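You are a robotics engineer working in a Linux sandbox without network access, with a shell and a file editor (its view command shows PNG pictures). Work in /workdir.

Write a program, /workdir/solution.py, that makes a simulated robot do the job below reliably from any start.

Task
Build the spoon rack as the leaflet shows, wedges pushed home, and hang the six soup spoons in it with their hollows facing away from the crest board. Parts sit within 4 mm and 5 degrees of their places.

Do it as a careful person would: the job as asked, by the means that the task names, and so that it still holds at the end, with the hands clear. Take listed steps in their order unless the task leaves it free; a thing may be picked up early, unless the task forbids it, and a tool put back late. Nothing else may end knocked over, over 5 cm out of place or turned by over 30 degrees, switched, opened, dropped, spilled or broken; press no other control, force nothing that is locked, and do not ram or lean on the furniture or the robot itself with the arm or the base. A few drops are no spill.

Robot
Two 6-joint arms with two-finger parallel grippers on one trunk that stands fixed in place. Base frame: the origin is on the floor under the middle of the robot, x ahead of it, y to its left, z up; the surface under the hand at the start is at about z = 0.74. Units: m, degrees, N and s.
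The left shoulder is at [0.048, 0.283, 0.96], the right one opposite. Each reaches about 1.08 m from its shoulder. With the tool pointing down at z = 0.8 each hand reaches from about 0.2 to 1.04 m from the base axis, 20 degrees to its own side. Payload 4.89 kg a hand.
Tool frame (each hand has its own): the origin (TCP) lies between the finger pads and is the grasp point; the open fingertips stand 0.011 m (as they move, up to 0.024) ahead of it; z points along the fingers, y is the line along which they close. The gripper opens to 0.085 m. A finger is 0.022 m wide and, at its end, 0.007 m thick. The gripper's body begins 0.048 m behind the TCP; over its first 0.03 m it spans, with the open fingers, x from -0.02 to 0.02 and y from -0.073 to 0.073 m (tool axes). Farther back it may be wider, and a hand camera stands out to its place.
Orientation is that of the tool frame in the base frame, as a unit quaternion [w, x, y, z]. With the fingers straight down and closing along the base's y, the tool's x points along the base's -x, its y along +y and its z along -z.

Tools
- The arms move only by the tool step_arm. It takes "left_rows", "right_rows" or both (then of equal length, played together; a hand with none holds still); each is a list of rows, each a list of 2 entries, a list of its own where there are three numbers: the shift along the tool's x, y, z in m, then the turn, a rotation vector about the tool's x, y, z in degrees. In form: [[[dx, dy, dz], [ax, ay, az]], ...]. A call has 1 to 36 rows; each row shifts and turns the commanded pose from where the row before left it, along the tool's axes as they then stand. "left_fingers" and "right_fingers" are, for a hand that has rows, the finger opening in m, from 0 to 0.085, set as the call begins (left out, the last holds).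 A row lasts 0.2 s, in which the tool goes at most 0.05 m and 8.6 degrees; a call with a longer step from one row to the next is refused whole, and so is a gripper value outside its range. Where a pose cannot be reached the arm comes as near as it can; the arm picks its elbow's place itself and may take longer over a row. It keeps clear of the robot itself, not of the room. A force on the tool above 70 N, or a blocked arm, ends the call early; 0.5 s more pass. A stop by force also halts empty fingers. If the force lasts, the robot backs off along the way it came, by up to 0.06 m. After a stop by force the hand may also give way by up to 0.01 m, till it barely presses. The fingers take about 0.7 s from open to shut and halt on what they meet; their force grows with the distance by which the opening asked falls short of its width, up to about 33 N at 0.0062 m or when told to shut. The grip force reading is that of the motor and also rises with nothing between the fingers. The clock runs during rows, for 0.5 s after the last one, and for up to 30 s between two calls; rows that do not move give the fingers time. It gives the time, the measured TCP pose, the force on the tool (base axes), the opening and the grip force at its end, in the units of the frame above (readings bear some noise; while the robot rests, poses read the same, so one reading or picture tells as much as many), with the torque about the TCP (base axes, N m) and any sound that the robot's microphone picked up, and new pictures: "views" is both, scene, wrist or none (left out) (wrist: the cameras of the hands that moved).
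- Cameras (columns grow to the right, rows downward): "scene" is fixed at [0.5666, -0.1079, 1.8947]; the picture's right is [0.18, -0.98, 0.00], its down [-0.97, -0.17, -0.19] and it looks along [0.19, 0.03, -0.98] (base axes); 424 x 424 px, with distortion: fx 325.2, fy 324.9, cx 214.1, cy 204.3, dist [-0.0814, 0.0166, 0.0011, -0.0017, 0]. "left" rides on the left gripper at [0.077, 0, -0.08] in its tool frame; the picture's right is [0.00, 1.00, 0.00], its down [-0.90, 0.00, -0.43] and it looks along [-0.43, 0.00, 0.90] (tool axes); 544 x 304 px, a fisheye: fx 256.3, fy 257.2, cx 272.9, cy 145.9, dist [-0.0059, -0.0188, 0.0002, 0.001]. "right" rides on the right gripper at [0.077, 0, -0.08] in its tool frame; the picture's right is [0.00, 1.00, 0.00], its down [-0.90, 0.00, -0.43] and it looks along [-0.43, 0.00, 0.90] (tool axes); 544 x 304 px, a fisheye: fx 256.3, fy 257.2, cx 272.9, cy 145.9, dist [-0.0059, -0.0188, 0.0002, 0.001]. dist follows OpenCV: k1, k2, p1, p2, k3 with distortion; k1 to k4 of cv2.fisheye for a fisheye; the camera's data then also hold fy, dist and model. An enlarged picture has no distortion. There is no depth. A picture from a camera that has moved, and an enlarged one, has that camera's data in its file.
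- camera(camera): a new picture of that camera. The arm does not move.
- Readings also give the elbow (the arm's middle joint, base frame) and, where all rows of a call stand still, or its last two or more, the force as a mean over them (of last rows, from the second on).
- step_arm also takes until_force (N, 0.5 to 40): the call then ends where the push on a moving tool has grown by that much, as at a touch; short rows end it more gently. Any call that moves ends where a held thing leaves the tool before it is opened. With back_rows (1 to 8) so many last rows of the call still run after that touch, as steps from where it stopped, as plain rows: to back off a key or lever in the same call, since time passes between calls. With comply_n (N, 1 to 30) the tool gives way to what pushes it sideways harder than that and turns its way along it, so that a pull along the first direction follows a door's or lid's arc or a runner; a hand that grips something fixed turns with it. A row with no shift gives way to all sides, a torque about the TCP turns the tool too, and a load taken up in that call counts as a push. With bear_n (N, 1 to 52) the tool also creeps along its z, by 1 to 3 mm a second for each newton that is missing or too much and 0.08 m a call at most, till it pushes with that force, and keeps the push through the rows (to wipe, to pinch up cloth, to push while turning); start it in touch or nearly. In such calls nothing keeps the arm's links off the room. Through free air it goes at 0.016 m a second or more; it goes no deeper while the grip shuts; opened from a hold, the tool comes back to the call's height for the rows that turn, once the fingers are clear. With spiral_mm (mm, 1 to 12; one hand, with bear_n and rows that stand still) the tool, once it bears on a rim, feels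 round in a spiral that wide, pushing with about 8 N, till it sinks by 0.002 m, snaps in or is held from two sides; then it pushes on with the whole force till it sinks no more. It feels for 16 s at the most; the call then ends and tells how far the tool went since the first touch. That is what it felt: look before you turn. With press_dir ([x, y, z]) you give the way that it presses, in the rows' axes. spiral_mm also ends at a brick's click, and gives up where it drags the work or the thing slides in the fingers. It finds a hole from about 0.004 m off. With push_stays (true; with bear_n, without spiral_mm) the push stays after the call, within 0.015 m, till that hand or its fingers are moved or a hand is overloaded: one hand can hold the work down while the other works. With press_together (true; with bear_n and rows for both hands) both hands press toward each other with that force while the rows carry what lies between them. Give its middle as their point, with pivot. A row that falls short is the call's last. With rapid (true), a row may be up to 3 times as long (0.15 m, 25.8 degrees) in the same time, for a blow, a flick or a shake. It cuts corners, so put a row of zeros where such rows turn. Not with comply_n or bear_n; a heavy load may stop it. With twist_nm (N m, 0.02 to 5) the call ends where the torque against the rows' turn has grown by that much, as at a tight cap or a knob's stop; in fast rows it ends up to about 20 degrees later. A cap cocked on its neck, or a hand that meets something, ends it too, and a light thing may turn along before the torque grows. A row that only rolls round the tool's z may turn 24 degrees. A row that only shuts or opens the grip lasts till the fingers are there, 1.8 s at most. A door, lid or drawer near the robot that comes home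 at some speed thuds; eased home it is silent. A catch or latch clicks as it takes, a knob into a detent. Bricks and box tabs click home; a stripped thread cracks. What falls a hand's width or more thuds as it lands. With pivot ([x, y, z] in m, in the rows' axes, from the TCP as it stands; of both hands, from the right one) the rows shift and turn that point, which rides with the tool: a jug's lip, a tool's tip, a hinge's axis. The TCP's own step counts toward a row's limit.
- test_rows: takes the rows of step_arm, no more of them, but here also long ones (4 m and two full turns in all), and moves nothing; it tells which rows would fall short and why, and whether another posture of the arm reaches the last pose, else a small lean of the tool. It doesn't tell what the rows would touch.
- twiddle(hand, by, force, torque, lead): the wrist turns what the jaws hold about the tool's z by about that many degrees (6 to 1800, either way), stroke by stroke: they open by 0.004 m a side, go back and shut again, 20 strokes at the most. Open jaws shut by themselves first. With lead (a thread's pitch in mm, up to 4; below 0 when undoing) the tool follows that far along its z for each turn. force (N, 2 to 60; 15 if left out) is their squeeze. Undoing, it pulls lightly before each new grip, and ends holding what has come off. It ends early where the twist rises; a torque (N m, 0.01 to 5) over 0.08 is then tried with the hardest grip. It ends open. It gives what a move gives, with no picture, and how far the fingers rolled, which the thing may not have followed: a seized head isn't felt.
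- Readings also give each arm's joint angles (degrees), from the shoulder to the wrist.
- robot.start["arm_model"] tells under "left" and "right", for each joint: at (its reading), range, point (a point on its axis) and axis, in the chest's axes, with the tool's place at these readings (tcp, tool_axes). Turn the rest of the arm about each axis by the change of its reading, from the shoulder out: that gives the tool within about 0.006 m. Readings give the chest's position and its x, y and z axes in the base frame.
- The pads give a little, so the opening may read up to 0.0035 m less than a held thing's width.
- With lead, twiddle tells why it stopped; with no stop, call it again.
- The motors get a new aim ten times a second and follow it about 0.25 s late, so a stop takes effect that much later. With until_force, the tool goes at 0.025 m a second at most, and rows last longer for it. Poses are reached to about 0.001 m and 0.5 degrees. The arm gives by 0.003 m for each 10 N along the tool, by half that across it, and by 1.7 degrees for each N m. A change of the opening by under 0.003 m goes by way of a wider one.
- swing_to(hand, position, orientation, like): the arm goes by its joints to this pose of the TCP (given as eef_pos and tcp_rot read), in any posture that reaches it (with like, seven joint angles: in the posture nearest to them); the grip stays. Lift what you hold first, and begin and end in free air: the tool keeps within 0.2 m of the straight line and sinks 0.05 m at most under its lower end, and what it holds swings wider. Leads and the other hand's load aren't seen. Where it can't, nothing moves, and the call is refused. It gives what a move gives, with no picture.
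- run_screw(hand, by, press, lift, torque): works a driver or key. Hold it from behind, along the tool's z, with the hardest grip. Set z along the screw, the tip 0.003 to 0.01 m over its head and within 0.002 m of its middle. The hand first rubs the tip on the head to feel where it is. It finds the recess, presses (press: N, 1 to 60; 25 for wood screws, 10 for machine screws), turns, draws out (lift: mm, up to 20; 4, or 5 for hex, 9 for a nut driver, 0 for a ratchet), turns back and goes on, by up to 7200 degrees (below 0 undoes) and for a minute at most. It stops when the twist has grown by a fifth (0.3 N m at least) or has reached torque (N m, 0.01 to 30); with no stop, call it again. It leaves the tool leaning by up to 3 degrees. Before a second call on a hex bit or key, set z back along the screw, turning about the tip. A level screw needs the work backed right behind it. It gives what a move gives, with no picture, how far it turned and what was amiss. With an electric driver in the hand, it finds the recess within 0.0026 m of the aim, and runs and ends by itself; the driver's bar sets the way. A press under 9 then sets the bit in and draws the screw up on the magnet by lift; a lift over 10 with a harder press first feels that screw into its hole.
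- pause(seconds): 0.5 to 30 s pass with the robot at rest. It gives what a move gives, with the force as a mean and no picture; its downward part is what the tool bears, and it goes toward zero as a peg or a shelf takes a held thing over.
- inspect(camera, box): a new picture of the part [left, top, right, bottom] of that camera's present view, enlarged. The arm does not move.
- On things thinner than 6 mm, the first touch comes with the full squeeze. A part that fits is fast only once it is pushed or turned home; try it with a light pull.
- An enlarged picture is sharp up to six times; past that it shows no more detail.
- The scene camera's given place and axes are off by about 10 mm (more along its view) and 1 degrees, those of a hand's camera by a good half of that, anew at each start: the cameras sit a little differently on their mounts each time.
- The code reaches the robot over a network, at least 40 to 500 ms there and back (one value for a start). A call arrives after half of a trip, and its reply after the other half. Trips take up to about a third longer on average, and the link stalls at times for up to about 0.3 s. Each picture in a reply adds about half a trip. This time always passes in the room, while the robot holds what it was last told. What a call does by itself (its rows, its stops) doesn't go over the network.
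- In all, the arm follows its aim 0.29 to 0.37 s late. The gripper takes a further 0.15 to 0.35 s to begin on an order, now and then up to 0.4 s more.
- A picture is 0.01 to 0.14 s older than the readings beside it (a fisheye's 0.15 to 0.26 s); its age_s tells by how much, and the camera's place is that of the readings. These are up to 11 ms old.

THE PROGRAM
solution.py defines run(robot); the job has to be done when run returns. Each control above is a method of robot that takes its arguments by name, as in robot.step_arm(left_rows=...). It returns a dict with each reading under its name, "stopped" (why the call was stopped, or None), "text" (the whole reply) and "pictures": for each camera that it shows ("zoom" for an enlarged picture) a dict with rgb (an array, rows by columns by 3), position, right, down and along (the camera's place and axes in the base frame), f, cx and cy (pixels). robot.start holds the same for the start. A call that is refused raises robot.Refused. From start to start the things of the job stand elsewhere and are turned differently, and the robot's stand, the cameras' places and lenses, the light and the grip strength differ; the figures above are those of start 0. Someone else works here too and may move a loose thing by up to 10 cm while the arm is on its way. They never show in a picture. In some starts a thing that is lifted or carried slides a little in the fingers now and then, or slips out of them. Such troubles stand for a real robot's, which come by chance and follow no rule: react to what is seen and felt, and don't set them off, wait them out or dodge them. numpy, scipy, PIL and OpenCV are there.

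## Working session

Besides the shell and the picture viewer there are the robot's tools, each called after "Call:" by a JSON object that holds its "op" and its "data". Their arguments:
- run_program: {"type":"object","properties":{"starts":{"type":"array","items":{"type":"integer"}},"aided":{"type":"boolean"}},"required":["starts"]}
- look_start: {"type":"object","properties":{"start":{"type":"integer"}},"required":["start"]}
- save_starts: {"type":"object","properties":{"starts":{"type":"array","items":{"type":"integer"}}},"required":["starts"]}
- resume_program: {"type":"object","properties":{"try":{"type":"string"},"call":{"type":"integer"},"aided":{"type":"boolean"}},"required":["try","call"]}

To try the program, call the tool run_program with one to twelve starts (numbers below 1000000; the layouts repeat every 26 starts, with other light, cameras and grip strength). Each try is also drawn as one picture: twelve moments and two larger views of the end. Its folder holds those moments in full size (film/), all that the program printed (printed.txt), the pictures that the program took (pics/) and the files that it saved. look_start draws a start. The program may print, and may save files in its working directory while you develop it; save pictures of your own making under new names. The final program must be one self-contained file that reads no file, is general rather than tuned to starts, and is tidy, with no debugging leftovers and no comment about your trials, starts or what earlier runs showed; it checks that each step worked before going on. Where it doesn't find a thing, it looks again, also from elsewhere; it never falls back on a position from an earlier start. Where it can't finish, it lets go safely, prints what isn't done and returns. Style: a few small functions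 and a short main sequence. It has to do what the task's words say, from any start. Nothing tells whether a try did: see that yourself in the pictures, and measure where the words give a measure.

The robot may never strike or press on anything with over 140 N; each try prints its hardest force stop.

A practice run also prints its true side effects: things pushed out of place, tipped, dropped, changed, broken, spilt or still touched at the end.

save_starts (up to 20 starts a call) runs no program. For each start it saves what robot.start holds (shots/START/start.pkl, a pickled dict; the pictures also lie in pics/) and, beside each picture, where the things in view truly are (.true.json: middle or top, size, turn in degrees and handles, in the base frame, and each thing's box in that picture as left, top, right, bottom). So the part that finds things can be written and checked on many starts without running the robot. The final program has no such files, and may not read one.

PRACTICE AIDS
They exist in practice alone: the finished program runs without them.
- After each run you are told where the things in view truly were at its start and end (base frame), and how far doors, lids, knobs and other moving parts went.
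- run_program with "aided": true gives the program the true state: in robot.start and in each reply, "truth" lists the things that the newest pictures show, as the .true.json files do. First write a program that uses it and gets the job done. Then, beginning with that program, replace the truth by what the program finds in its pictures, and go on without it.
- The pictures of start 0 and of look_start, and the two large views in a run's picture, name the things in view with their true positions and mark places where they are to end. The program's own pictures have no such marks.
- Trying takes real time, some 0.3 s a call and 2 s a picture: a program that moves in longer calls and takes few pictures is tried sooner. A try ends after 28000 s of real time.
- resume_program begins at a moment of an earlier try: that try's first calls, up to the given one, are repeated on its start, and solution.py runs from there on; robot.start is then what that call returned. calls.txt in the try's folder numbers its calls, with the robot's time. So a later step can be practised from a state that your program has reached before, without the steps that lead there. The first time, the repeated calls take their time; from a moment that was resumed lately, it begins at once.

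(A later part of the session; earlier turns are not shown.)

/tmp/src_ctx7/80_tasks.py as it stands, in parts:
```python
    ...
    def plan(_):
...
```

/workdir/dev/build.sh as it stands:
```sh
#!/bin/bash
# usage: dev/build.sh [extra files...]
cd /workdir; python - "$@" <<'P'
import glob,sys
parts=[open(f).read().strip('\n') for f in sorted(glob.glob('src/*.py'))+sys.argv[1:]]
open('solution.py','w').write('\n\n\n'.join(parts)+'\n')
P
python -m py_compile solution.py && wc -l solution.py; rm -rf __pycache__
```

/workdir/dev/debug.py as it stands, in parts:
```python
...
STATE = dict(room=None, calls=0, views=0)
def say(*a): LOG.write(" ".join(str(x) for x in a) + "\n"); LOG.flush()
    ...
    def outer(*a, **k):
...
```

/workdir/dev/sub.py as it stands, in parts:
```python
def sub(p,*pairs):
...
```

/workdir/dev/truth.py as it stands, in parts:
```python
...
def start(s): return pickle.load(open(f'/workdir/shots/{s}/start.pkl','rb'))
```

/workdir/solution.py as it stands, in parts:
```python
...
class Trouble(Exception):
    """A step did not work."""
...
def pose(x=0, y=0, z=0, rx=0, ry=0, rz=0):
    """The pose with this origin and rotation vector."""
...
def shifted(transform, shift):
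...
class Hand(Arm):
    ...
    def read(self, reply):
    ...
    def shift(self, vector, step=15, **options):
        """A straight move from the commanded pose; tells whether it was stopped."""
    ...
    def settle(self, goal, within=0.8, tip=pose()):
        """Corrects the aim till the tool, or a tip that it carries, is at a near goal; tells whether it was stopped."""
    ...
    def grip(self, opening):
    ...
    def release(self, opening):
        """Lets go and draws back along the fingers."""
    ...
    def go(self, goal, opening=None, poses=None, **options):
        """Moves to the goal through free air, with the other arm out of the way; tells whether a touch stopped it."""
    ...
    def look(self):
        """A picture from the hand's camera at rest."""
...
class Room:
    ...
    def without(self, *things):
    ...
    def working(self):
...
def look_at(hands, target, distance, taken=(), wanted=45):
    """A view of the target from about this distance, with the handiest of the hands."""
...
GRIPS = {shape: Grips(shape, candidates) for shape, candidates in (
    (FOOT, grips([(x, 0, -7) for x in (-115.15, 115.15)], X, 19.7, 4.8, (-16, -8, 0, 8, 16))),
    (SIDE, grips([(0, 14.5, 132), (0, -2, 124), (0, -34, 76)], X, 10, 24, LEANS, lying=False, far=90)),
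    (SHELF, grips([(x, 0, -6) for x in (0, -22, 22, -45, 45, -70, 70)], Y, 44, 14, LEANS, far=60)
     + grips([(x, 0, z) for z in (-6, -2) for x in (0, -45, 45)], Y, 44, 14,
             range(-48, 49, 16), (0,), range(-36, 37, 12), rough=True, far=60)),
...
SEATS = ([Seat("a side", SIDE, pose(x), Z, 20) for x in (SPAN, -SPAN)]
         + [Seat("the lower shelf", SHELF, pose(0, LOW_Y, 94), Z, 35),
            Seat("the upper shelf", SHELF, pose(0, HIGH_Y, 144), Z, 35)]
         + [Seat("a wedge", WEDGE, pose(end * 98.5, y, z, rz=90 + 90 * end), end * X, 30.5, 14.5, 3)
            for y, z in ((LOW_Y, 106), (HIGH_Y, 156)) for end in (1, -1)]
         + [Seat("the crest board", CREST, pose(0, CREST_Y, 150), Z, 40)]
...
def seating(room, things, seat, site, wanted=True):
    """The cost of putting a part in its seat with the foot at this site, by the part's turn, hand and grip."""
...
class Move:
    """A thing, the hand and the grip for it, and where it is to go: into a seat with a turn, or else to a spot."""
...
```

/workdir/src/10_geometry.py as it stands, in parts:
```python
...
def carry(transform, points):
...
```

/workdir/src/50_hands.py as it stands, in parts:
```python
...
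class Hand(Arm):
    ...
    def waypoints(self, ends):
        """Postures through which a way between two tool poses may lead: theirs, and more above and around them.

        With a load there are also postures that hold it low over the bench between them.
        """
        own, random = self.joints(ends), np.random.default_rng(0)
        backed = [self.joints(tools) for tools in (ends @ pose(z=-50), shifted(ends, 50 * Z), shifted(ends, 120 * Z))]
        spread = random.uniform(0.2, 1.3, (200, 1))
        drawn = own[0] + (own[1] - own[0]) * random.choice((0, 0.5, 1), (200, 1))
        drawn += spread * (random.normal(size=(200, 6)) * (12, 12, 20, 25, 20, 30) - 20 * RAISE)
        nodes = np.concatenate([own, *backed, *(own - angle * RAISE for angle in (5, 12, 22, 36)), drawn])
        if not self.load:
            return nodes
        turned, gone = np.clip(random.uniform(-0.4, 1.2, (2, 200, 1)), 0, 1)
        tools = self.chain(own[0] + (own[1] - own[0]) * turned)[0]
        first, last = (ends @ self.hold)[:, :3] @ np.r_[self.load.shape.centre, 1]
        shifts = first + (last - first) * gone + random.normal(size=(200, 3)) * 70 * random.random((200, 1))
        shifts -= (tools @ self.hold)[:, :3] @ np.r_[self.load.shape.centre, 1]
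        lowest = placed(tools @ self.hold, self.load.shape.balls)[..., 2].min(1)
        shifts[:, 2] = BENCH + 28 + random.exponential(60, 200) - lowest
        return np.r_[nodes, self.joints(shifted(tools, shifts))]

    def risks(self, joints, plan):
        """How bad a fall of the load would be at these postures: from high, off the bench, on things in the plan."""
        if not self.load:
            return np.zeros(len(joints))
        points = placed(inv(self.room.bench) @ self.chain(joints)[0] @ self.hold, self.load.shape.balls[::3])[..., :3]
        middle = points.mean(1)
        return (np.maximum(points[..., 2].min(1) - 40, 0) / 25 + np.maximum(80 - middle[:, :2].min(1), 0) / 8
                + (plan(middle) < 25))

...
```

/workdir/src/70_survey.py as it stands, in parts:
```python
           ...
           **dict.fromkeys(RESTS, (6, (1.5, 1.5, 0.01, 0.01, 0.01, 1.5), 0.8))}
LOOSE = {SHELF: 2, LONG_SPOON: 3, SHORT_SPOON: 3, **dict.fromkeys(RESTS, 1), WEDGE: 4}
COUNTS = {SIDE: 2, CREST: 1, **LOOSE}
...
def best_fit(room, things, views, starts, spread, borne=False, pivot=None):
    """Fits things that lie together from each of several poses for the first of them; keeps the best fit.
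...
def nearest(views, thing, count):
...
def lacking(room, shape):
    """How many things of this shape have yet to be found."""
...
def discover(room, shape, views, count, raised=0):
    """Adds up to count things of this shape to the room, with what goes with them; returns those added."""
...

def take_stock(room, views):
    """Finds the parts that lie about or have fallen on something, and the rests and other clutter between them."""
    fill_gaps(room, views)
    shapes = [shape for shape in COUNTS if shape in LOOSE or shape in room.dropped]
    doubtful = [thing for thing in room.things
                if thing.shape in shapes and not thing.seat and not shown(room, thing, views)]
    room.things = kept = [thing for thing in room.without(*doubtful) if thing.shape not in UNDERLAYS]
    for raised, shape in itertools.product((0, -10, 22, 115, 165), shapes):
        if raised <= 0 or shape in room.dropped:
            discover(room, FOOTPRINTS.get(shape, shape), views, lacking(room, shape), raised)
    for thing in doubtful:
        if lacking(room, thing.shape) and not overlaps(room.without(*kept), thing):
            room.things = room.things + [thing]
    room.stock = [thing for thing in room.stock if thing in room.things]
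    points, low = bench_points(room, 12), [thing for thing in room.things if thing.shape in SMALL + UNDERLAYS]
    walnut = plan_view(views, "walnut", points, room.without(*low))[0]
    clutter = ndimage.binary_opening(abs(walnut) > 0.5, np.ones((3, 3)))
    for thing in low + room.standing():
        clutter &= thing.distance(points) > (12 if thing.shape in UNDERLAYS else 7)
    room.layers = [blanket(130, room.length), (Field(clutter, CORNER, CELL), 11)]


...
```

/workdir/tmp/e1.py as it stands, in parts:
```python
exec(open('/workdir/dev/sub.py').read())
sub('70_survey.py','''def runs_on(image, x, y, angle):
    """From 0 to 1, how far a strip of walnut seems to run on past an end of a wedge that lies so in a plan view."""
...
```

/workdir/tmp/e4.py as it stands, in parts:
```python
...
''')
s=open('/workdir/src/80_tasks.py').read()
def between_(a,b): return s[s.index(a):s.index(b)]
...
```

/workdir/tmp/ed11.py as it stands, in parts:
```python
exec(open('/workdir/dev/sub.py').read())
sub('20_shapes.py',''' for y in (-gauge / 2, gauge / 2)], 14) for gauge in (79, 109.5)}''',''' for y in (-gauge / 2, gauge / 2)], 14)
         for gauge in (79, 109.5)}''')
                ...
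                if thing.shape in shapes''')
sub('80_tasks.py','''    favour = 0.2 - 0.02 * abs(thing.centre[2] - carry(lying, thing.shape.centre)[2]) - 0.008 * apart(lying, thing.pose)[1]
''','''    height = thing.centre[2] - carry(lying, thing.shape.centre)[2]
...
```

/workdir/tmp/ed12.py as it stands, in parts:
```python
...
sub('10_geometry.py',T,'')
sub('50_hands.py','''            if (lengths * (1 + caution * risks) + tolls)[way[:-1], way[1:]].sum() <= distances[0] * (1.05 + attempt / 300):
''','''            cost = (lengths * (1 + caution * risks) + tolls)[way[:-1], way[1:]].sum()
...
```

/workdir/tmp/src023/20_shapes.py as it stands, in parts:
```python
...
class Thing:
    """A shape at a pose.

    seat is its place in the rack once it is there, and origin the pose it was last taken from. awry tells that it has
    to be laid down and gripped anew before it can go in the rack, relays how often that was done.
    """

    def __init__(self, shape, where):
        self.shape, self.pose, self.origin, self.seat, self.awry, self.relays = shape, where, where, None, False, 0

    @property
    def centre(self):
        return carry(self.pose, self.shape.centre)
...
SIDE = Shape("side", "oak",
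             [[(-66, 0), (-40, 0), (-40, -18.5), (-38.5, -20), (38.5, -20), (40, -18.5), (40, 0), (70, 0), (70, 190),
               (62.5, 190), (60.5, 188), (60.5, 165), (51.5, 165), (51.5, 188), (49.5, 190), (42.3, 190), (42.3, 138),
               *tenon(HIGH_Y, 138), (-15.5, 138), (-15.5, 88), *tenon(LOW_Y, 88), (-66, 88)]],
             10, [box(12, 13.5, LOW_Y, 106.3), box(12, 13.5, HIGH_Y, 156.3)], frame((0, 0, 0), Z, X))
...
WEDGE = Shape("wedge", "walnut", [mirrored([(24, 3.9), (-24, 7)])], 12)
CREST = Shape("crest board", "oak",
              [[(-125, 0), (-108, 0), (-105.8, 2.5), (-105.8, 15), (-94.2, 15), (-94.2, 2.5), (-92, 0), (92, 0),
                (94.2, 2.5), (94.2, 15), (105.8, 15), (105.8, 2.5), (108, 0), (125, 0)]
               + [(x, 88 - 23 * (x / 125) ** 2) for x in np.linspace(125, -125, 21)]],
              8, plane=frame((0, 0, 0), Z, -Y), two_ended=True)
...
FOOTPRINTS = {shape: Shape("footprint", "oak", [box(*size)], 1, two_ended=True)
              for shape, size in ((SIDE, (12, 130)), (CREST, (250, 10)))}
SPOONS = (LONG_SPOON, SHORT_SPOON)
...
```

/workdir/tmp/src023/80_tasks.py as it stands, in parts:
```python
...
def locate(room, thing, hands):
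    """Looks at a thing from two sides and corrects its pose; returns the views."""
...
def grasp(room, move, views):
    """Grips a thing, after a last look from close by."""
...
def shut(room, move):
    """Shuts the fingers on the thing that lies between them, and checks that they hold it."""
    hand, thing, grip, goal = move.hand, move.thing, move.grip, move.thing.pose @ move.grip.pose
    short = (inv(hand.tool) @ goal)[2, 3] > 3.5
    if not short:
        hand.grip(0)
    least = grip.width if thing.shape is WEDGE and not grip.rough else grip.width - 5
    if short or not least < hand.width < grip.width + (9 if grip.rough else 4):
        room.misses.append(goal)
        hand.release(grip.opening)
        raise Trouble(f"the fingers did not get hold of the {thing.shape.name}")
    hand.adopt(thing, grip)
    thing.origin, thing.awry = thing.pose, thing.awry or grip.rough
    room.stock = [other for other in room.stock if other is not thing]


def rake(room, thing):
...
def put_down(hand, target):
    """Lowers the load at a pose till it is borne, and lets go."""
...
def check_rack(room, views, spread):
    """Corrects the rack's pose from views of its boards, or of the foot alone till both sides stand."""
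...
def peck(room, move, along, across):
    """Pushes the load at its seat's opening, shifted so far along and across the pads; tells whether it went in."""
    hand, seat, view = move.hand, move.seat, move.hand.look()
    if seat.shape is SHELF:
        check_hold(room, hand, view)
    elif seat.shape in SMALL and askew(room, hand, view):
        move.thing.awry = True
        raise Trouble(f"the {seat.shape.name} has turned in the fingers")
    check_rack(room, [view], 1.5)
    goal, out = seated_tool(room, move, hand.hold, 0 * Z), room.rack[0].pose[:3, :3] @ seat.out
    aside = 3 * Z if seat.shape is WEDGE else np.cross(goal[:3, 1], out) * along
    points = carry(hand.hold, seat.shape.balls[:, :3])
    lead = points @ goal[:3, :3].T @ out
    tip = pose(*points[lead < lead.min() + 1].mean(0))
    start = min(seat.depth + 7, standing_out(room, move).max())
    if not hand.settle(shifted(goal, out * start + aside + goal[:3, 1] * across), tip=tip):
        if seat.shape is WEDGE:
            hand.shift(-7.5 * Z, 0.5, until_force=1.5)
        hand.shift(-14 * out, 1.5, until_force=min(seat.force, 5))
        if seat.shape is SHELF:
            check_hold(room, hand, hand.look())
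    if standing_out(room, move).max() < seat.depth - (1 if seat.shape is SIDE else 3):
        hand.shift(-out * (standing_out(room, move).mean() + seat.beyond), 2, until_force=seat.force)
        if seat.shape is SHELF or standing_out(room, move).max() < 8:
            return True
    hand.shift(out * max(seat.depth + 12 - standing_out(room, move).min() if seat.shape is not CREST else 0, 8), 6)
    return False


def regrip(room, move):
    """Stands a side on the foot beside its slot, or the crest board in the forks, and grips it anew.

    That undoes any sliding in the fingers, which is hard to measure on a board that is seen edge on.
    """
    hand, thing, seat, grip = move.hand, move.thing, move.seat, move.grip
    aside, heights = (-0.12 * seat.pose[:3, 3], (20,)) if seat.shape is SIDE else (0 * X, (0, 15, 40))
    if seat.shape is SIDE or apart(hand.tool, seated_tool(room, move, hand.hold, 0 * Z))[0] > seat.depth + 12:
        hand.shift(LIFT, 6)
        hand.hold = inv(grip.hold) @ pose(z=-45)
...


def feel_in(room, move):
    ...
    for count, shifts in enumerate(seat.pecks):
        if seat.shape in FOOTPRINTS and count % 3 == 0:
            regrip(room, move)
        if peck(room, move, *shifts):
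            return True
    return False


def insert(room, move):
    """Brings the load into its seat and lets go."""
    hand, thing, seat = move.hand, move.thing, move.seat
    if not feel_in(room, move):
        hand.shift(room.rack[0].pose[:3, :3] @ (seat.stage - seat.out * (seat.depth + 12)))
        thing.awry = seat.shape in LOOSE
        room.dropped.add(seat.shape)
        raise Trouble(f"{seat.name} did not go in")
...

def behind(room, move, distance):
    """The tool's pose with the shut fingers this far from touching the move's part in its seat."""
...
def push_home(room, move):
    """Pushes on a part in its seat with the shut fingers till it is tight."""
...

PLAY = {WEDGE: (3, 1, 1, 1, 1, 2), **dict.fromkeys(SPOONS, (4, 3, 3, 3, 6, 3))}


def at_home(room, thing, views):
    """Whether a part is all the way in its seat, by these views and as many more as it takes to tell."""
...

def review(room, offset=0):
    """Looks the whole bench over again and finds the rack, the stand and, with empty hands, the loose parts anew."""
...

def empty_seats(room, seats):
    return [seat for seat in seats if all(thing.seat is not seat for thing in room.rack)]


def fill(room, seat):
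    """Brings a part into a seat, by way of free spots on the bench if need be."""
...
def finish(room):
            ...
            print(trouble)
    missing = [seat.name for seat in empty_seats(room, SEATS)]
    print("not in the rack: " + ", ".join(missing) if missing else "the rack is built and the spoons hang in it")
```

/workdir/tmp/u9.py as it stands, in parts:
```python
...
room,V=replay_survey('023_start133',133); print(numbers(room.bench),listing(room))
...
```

```bash
cd /workdir; export OMP_NUM_THREADS=1 OPENBLAS_NUM_THREADS=1
cat > tmp/e2.py <<'E'
exec(open('/workdir/dev/sub.py').read())
sub('70_survey.py','''def take_stock(room, views):''','''def fit_seated(room, thing, seat, views):
    """Fits a part that is thought to be in a seat, or to stand a little out of it."""
    starts = [shifted(thing.pose, room.rack[0].pose[:3, :3] @ seat.out * far) for far in (0, 6, 12, 18)]
    return best_fit(room, [thing], views, starts, PLAY.get(thing.shape, (2, 2, 2, 1, 1, 1)))


def reclaim(room, seat, views):
    """Counts a part that was lost from sight as put in, if the views show it in the seat it was meant for."""
    thing = Thing(seat.shape, room.rack[0].pose @ seat.pose)
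    fit = fit_seated(room, thing, seat, nearest(views, thing, 3))
    if fit.support > 0.65 and fit.seen > 35:
        thing.pose, thing.seat = thing.origin, seat
        room.things, room.rack = room.things + [thing], room.rack + [thing]


def empty_seats(room, seats):
    return [seat for seat in seats if all(thing.seat is not seat for thing in room.rack)]


def take_stock(room, views):''',
'''        if raised <= 0 or shape in room.dropped:
            discover(room, FOOTPRINTS.get(shape, shape), views, lacking(room, shape), raised)
''','''        if raised <= 0 or shape in room.dropped and (shape in LOOSE or raised < 30):
            discover(room, FOOTPRINTS.get(shape, shape), views, lacking(room, shape), raised)
    for seat in empty_seats(room, SEATS)[:1]:
        if seat.shape in room.dropped and lacking(room, seat.shape):
            reclaim(room, seat, views)
''','''LOOSE = {''','''PLAY = {WEDGE: (3, 1, 1, 1, 1, 2), CREST: (5, 2, 2, 1, 3, 1), **dict.fromkeys(SPOONS, (4, 3, 3, 3, 6, 3))}
LOOSE = {''')
sub('80_tasks.py','''PLAY = {WEDGE: (3, 1, 1, 1, 1, 2), **dict.fromkeys(SPOONS, (4, 3, 3, 3, 6, 3))}


''','''''','''def empty_seats(room, seats):
    return [seat for seat in seats if all(thing.seat is not seat for thing in room.rack)]


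''','',
'''    """Stands a side on the foot beside its slot, or the crest board in the forks, and grips it anew.

    That undoes any sliding in the fingers, which is hard to measure on a board that is seen edge on.
''','''    """Stands a side on the foot beside its slot, or the crest board on the forks, and grips it anew.

    That undoes any sliding in the fingers, which is hard to measure on a board that is seen edge on.
    Tells whether the crest board has gone into the forks instead.
''','''        hand.release(grip.opening)
        grasp(room, move, locate(room, thing, [hand]))
    else:
        hand.settle(thing.pose @ grip.pose, 1)
        shut(room, move)
    hand.shift(Z * (12 if seat.shape is SIDE else 3), 4)
''','''        return True
    hand.settle(thing.pose @ grip.pose, 1)
    shut(room, move)
    hand.shift(Z * (12 if seat.shape is SIDE else 3), 4)
    return False
''','''        if seat.shape in FOOTPRINTS and count % 3 == 0:
            regrip(room, move)
        if peck(room, move, *shifts):
''','''        if seat.shape in FOOTPRINTS and count % 3 == 0 and regrip(room, move) or peck(room, move, *shifts):
''')
s=open('/workdir/src/80_tasks.py').read()
a,b=s.index('def at_home('),s.index('def review(')
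s=s[:a]+'''def unseat(room, thing, where):
    room.rack.remove(thing)
    thing.pose, thing.seat, thing.awry = where, None, False


def sight(room, thing, views):
    """The pose of a part in its seat and how far it stands out, by these views and as many more as it takes to tell."""
    for more in range(4):
        for _ in range(max(2 - len(views), more > 0)):
            views.append(look_at(room.working(), thing.centre, 230, views[-3:]))
            check_rack(room, views[-2:], 3)
        seated, fit = thing.pose, fit_seated(room, thing, thing.seat, views[-2:])
        where, thing.pose = thing.pose, seated
        proud = 0 if thing.shape.bowl else (where - seated)[:3, 3] @ room.rack[0].pose[:3, :3] @ thing.seat.out
        thing.awry = proud > 2.2
        if fit.support > 0.5 and (not thing.awry and fit.seen > 35 or more > 1):
            return where, proud
    unseat(room, thing, thing.origin)
    room.dropped.add(thing.shape)
    raise Trouble(f"the {thing.shape.name} is not in its place")


def verify(room, thing, views):
    """Checks by eye that a part is in its seat, and pushes it home again if it stands out.

    A crest board whose notches have missed the sides is left to be put in anew.
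    """
    seat = thing.seat
    for attempt in range(4):
        where, proud = sight(room, thing, views)
        if thing.shape is CREST and proud > 6:
            unseat(room, thing, where)
        if not thing.awry or attempt == 3:
            break
        costs = GRIPS[seat.shape].costs + seating(room, room.without(thing), seat, room.rack[0].pose)
        move = Move(room, thing, costs, seat.shape.turns, seat)
        if np.isfinite(move.cost):
            move.hand.go(shifted(behind(room, move, 28), 25 * Z), 20)
            push_home(room, move)
        views.clear()


'''+s[b:]
open('/workdir/src/80_tasks.py','w').write(s)
sub('80_tasks.py','''            insert(room, move)
            return verify(room, move.thing, [move.hand.look()])
        put_down(move.hand, move.target)
    raise Trouble(f"{seat.name} could not be brought within reach")''','''            insert(room, move)
            verify(room, move.thing, [move.hand.look()])
        else:
            put_down(move.hand, move.target)
        if move.thing.seat:
            return
    raise Trouble(f"{seat.name} could not be brought to its place")''',
'''    missing = [seat.name for seat in empty_seats(room, SEATS)]
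    print("not in the rack: " + ", ".join(missing) if missing else "the rack is built and the spoons hang in it")''',
'''    undone = [seat.name for seat in empty_seats(room, SEATS) + [thing.seat for thing in room.rack if thing.awry]]
    print("not in place: " + ", ".join(undone) if undone else "the rack is built and the spoons hang in it")''')
sub('20_shapes.py','''awry tells that it has
    to be laid down and gripped anew before it can go in the rack, relays how often that was done.''','''awry tells that it stands
    out of its seat, or has to be laid down and gripped anew before it can go in; relays, how often that was done.''')
E
python tmp/e2.py; dev/build.sh; awk 'length>120' solution.py; cat dev/fake.py; cat tmp/d1.py
```

```text
1994 solution.py
    seat is its place in the rack once it is there, and origin the pose it was last taken from. awry tells that it stands
# kinematic fake robot for offline tests of the planning: no physics, pictures are those of the start
class Fake:
    class Refused(Exception): pass
    def __init__(self, s):
        self.start = start(s); self.start["truth"] = truth(s); self.state = dict(self.start); self.rows = 0; self.calls = 0
    def step_arm(self, **kw):
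        self.calls += 1
        for n in ("left", "right"):
            if n + "_rows" in kw:
                T = pose(*np.array(self.state[n + "_eef_pos"]) * 1000); T[:3, :3] = Rotation.from_quat(np.roll(self.state[n + "_tcp_rot"], -1)).as_matrix()
                assert len(kw[n + "_rows"]) <= 36
                for d, a in kw[n + "_rows"]:
                    assert norm(d) <= .05 and norm(a) <= 8.6, (d, a)
                    T = T @ pose(*np.array(d) * 1000, *a); self.rows += 1
                self.state[n + "_eef_pos"] = (T[:3, 3] / 1000).tolist(); self.state[n + "_tcp_rot"] = np.roll(Rotation.from_matrix(T[:3, :3]).as_quat(), 1).tolist()
                if n + "_fingers" in kw: self.state[n + "_grip_width"] = kw[n + "_fingers"]
                c = T @ MOUNT; p = dict(self.start["pictures"][n]); p.update(position=(c[:3, 3] / 1000).tolist(), right=c[:3, 0], down=c[:3, 1], along=c[:3, 2])
                self.state["pictures"] = {n: p}
        self.state["time_s"] = self.rows * .2 + self.calls * .8; self.state["stopped"] = None; self.state["text"] = ""
        return dict(self.state)
# dry run of the whole plan with perfect perception on a kinematic fake robot
exec(open('/workdir/dev/load.py').read())
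class Fit:
    def __init__(s,*a,**k): s.support=s.merit=1; s.seen=100; s.motion=np.eye(4); s.state=np.zeros(6)
    def place(s,x): pass
def best_fit(room,things,views,starts,spread,borne=False,pivot=None):
    things[0].pose=starts[0]
    return Fit()
def review(room,offset=0): pass
Hand.view=lambda self,p: type('V',(),dict(eye=carry(self.tool,MOUNT[:3,3]),tool=self.tool))
_grasp=grasp
def grasp(room,move,views):
    print('   %s %s %s %.1f %s'%(move.thing.shape.name[:7],move.hand.name[0],gname(move.grip),move.cost,'seat' if move.seat else 'to %s'%numbers(move.target)[[0,1,5]].round()),flush=True) if VERB else OUT.append('%s%s%.0f%s'%(move.thing.shape.name[:2],move.hand.name[0].upper(),move.cost,'' if move.seat else '>'))
    _grasp(room,move,views)
_shut=shut
def shut(room,move):
    g=move.hand.grip; move.hand.grip=lambda o: g(o or move.grip.width+.5)
    _shut(room,move); del move.hand.grip
_rake=rake
def rake(room,thing):
    t=time.time(); o=sorted(rakes(room,thing),key=lambda o:o[0])[:1]
    OUT.append('{rake %s %.0fs}'%([(round(c,1),h.name,round(tilt(T@pose(rx=180))),s.round()) for c,h,T,s in o],time.time()-t)); _rake(room,thing)
_fill=fill
def fill(room,seat):
    try:
        try: _fill(room,seat)
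        except Trouble as e:
            if 'no grip' not in str(e): raise
            _fill(room,seat)
    except Trouble as e:
        OUT.append('[%s]'%e)
        for h in room.hands: h.load=None
        if any(t.seat is seat for t in room.rack): return
        for t in room.things:
            if t.shape is seat.shape and not t.seat: t.pose=room.rack[0].pose@seat.pose; t.seat=seat; room.rack.append(t); break
def persist(room,step,*a):
    try: step(room,*a)
    except Trouble as e: OUT.append('[%s]'%e)
VERB=sys.argv[1]=='v'
_route=Hand.route
def route(self,goal,opening=0):
    t=time.time(); P=_route(self,goal,opening)
    if self.load and P and VERB:
        L=np.array([placed(inv(self.room.bench)@p@self.hold,self.load.shape.balls)[:,:3] for p in P]); k=np.linspace(0,len(P)-1,12).astype(int)
        print('       %.1fs n%d low'%(time.time()-t,len(P)),L[k,:,2].min(1).astype(int),'x',L[k,:,0].mean(1).astype(int))
    return P
Hand.route=route
def build(room,seats):
    for seat in empty_seats(room,seats): fill(room,seat)

for s in map(int,sys.argv[2:]):
    room=load_room(s); OUT=[]; t0=time.time(); orient=survey=lambda *a: None; Room0=Room; Room=lambda r: room
    run(room.hands[0].robot); Room=Room0; print(s,'sim%.0f cpu%.0f'%(room.hands[0].robot.state['time_s'],time.time()-t0),' '.join(OUT),flush=True)
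```

```bash
cd /workdir; export OMP_NUM_THREADS=1 OPENBLAS_NUM_THREADS=1
cat > tmp/e3.py <<'E'
exec(open('/workdir/dev/sub.py').read())
sub('20_shapes.py','''awry tells that it stands
    out of its seat, or has to be laid down and gripped anew before it can go in; relays, how often that was done.''','''awry tells that it
    stands out of its seat, or must be laid down and gripped anew before it can go in; relays, how often that was done.''')
sub('50_hands.py','''        """How bad a fall of the load would be at these postures: from high, off the bench, on things in the plan."""''',
'''        """How bad a fall of the load would be at these postures: from high, out of reach, on things in the plan."""''',
'''                + (plan(middle) < 25))''','''                + np.maximum(middle[:, 0] - 320, 0) / 25 + (plan(middle) < 25))''',
'''        shifts -= (tools @ self.hold)[:, :3] @ np.r_[self.load.shape.centre, 1]
''','''        depths = carry(inv(self.room.bench), shifts[::2])[:, 0]
        shifts[::2] += np.outer(random.uniform(50, 150, 100) - depths, self.room.bench[:3, 0])
        shifts -= (tools @ self.hold)[:, :3] @ np.r_[self.load.shape.centre, 1]
''','''hold it low over the bench between them.''','''hold it low over the bench, between them or along its front.''')
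E
python tmp/e3.py; head -18 tmp/u9.py > tmp/u9b.py; python tmp/u9b.py | tail -1; timeout 400 python tmp/d1.py v 3 | cut -c1-170
```

```text
[[871, -484, 780], [874, -471, 782], [877, -459, 783], [879, -445, 785], [881, -419, 789], [880, -386, 793], [875, -353, 797], [865, -321, 800], [858, -301, 802], [852, -289, 803], [846, -278, 804], [840, -267, 805], [834, -256, 806], [826, -245, 807], [819, -235, 808], [811, -225, 808], [803, -215, 809], [794, -206, 810], [785, -197, 810], [778, -186, 811], [774, -173, 812], [769, -161, 814], [764, -148, 815], [759, -135, 816], [754, -123, 818], [748, -110, 819], [743, -98, 820], [737, -86, 822], [730, -74, 823], [724, -62, 824], [716, -48, 826], [703, -25, 828], [675, 16, 833], [664, 61, 831], [670, 100, 824], [676, 140, 821], [695, 177, 834], [711, 227, 851], [710, 258, 839], [706, 283, 822], [700, 306, 808], [691, 328, 793], [680, 349, 780]]
   short c r w25 at[33  0 -3] lean10 tw0 b0 30.6 to [ 689.  254. -118.]
       0.2s n22 low [55 83 78 74 70 67 64 61 57 53 46 33] x [316 311 274 232 191 151 110  77  82  84  83  84]
   foot r w20 at[115   1  -3] lean16 tw0 b0 0.1 to [852. -76. -81.]
   side r w10 at[  0   4 113] lean30 tw0 b0 0.3 seat
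       0.1s n29 low [41 41 41 40 41 41 42 42 44 45 47 49] x [226 215 195 178 196 208 226 238 254 263 276 287]
   side l w10 at[  0  17 119] lean10 tw0 b0 0.0 seat
       0.1s n19 low [41 41 41 41 42 42 42 43 33 37 43 50] x [250 249 247 246 243 240 238 232 238 243 251 256]
   shelf r w44 at[ 0  0 -5] lean0 tw0 b0 0.0 seat
       0.1s n14 low [ 45  44  50  70  95 123 156 160 163 166 168 173] x [115 105 101 107 112 117 145 163 178 191 204 222]
   shelf r w44 at[ 2  0 -1] lean20 tw0 b0 0.1 seat
       0.1s n18 low [ 44  41  59  72 107 130 169 189 235 258 238 223] x [ 59  80  93  95  97 124 169 189 226 241 264 276]
   wedge r w13 at[-18   0   0] lean20 tw0 b0 0.8 seat
       0.3s n25 low [ 46  83 138 160 176 191 220 244 207 172 153 134] x [123 118 120 159 182 202 232 249 241 229 225 246]
   wedge l w13 at[-15   0   3] lean40 tw0 b0 0.8 seat
       0.1s n38 low [ 37  49  37  27  27  36  40  42  52  90 116 133] x [ 47 104 106 115 126 138 123 104 123 172 189 197]
   wedge l w13 at[-20   0  -2] lean10 tw0 b0 2.5 to [674. 353.  86.]
       0.1s n16 low [34 34 34 36 37 39 44 47 50 65 52 34] x [122 125 128 135 139 139 116 104  92  72  77  83]
   wedge r w13 at[-18   0   0] lean20 tw0 b0 0.1 seat
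       0.4s n24 low [ 54  89 127 171 238 243 244 244 245 247 213 183] x [ 87 106 141 171 203 233 253 269 276 277 290 300]
   wedge l w48 at[0 6 3] lean45 tw8 b0 5.8 to [ 674.  323. -154.]
       0.1s n22 low [36 40 48 57 63 72 81 87 93 79 64 34] x [465 450 402 338 288 233 165 133 141 108  84  85]
   wedge l w13 at[-20   0  -2] lean10 tw0 b0 0.0 seat
       0.1s n18 low [ 35  36  39  40  60  86 125 140 161 168 177 184] x [ 87  88  91  92 108 128 188 210 234 240 247 251]
   crest b l w8 at[-32   0  39] lean40 tw0 b0 0.9 seat
       0.2s n41 low [ 40  39  40  39  64  44  34  96 152 175 214 240] x [260 257 250 250 278 325 336 346 347 344 338 317]
   long as r w25 at[46  0 -5] lean0 tw0 b0 0.0 seat
       0.2s n20 low [ 45  44  39  41  39  54  93 133 148 178 200 200] x [115 132 116  91  92 107 161 198 208 225 252 283]
   long as r w16 at[128   0  -5] lean24 tw0 b0 4.9 to [ 749.  420. -133.]
       0.7s n27 low [ 52  64  82 128 113  97  83  85  84  76  67  33] x [125 121 114  79  83  82  70  92 110 113 101 123]
   long as l w25 at[46  0 -5] lean0 tw0 b0 0.0 seat
       0.4s n30 low [ 36  44  53  50  48  46  44  43  93 135 195 200] x [129 130  96 116 126 121 112  91 148 183 215 266]
   long as r w25 at[39  0  2] lean40 tw25 b0 7.9 to [ 749.  420. -133.]
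       0.4s n43 low [35 42 49 58 74 94 72 52 54 76 58 33] x [207 167  92 100 111  95 102  96 106 124  98 123]
   long as l w25 at[46  0 -3] lean10 tw0 b0 0.0 seat
       0.3s n30 low [ 47  43  41  46  60  53  48  45  94 135 203 200] x [103 102 101  95  81  97  97  90 152 187 224 275]
   short c r w25 at[33  0 -3] lean10 tw0 b0 0.0 seat
       0.1s n19 low [ 36  40  48  38  33  46  63  95 124 137 156 150] x [161 179 209 199 171 156 170 186 189 187 196 229]
   short c l w25 at[33  0 -3] lean10 tw0 b0 0.0 seat
       0.1s n22 low [ 29  28  31  43  41  44  47  51  78 127 156 150] x [ 87  89  90  87  97 105 120 125 139 158 179 212]
   short c r w25 at[33  0 -3] lean10 tw0 b0 6.4 to [690. 146.  98.]
       1.0s n38 low [39 41 44 50 51 50 49 58 65 73 72 33] x [372 316 309 275 211 143  80 100 106  96  78  96]
   short c l w25 at[33  0 -3] lean10 tw0 b0 0.7 seat
       0.1s n27 low [ 40  46  41  42  42  41  42  44  50 105 146 150] x [ 89  87 102 114 115 110  93  99 120 155 169 221]
the rack is built and the spoons hang in it
3 sim1071 cpu73 {rake [(np.float64(26.8), 'right', 25, array([16., -9.,  0.]))] 2s}
```

```bash
cd /workdir; export OMP_NUM_THREADS=1 OPENBLAS_NUM_THREADS=1
timeout 500 python tmp/d1.py q 1 13 11 20 | cut -c1-330
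cat > dev/bias.py <<'E'
_peck0 = peck
def peck(room, move, along, across):
    if move.seat.shape is CREST and not STATE.get("biased") and int(room.hands[0].robot.start["pictures"]["scene"]["rgb"].sum()) % 2:
        STATE["biased"] = True; along = 6; say("!! BIASED crest")
    return _peck0(room, move, along, across)
E
dev/build.sh dev/debug.py dev/bias.py; awk 'length>120' src/*.py; cp -r src tmp/src024; cat dev/sum.py
```

```text
the rack is built and the spoons hang in it
1 sim822 cpu35 siL0 siL0 shL0 shL0 weL1 weL1 weL0 weL2 crL0 loL0 loL0 loL3> loL0 shL0 shL0 shL4> shL1
the rack is built and the spoons hang in it
13 sim905 cpu57 weR4> siR0 siR0 shR0 shR0 weR1 weR2 weR3> weR0 weR3> weR0 crR0 loR0 loR0 loR6> loR0 shR0 shR2> shR0 shR4> shR1
the rack is built and the spoons hang in it
11 sim934 cpu39 siR0 siL0 shR0 shR0 weR1 weL1 weL3> weR0 weL0 crL2 loR0 loR0 loR7> loL0 shR3> shR0 shR5> shR0 shR5> shR1
the rack is built and the spoons hang in it
20 sim1085 cpu52 foR0> siR1 siL0 shR0 shL0 weR1 weL1 weL3> weR0 weL3> weL0 crL2 loR0 loR5> loL0 loR8> loL0 shR3> shL0 shR4> shL0 shR6> shR1
2110 solution.py
# compact summary of run logs: python dev/sum.py 017 [starts]
import sys,glob,re
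for d in sorted(glob.glob('/workdir/runs/%s_start*'%sys.argv[1]),key=lambda d:int(d.split('start')[-1])):
    s=d.split('start')[-1]
    if sys.argv[2:] and s not in sys.argv[2:]: continue
    try: L=open(d+'/log.txt').read().split('\n')
    except OSError: continue
    out=[]; k=0; last={}; t=0; prev=''
    for l in L:
        m=re.search(r' t(\d+) n',l); t=m.group(1) if m else t
        if l.startswith('== fill'): out.append(' '+l.split()[2]+':')
        elif l.startswith('== review'): out.append('(rev)')
        elif l.startswith(' - grasp'):
            m=re.search(r'(left|right) w(\d+).*lean(\d+) tw(\d+) bank(-?\d+).*cost (\S+) to (seat)?',l); out.append('%s%s%s%s%s'%(m.group(1)[0].upper(),m.group(3),'t' if m.group(4)!='0' else '','b' if m.group(5)!='0' else '','' if m.group(7) else '>'))
        elif l.startswith(' - insert'): k=0
        elif l.startswith(' - rake'): out.append('{rake}')
        elif l.startswith(' - regrip'): out.append('g')
        elif l.startswith(' - peck'): k+=1; out.append('+' if k>1 else '')
        elif l.startswith(' - push_home') and not prev.startswith(' - peck'): out.append('^')
        elif l.startswith('!!'): out.append('['+re.sub(r'\b(the|TROUBLE|cherry|ash|spoon) ?','',l[3:])[:38]+']')
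        elif 'TRUE rack' in l:
            for p in re.findall(r'(\w\w)\[([^\]]*)\] y(\S+) t(\d+)',l):
                x,y,z=map(float,p[1].split()); last[p[0],round(x/50),round(y/25)]=(x,y,z,int(p[3]))
        if l.startswith(' - '): prev=l
        if 'out of reach' in l and l.startswith('    '): out.append('{reach}')
        if 'thud' in l: out.append('{thud}')
    print(s,'t=%s'%t,''.join(out),L[-2][:12] if len(L)>1 else '')
    print('    we',[(abs(v[0]),v[3]) for k,v in last.items() if k[0]=='we'],'sp',[(int(v[2]),v[3]-90) for k,v in last.items() if k[0]=='sp'])
```

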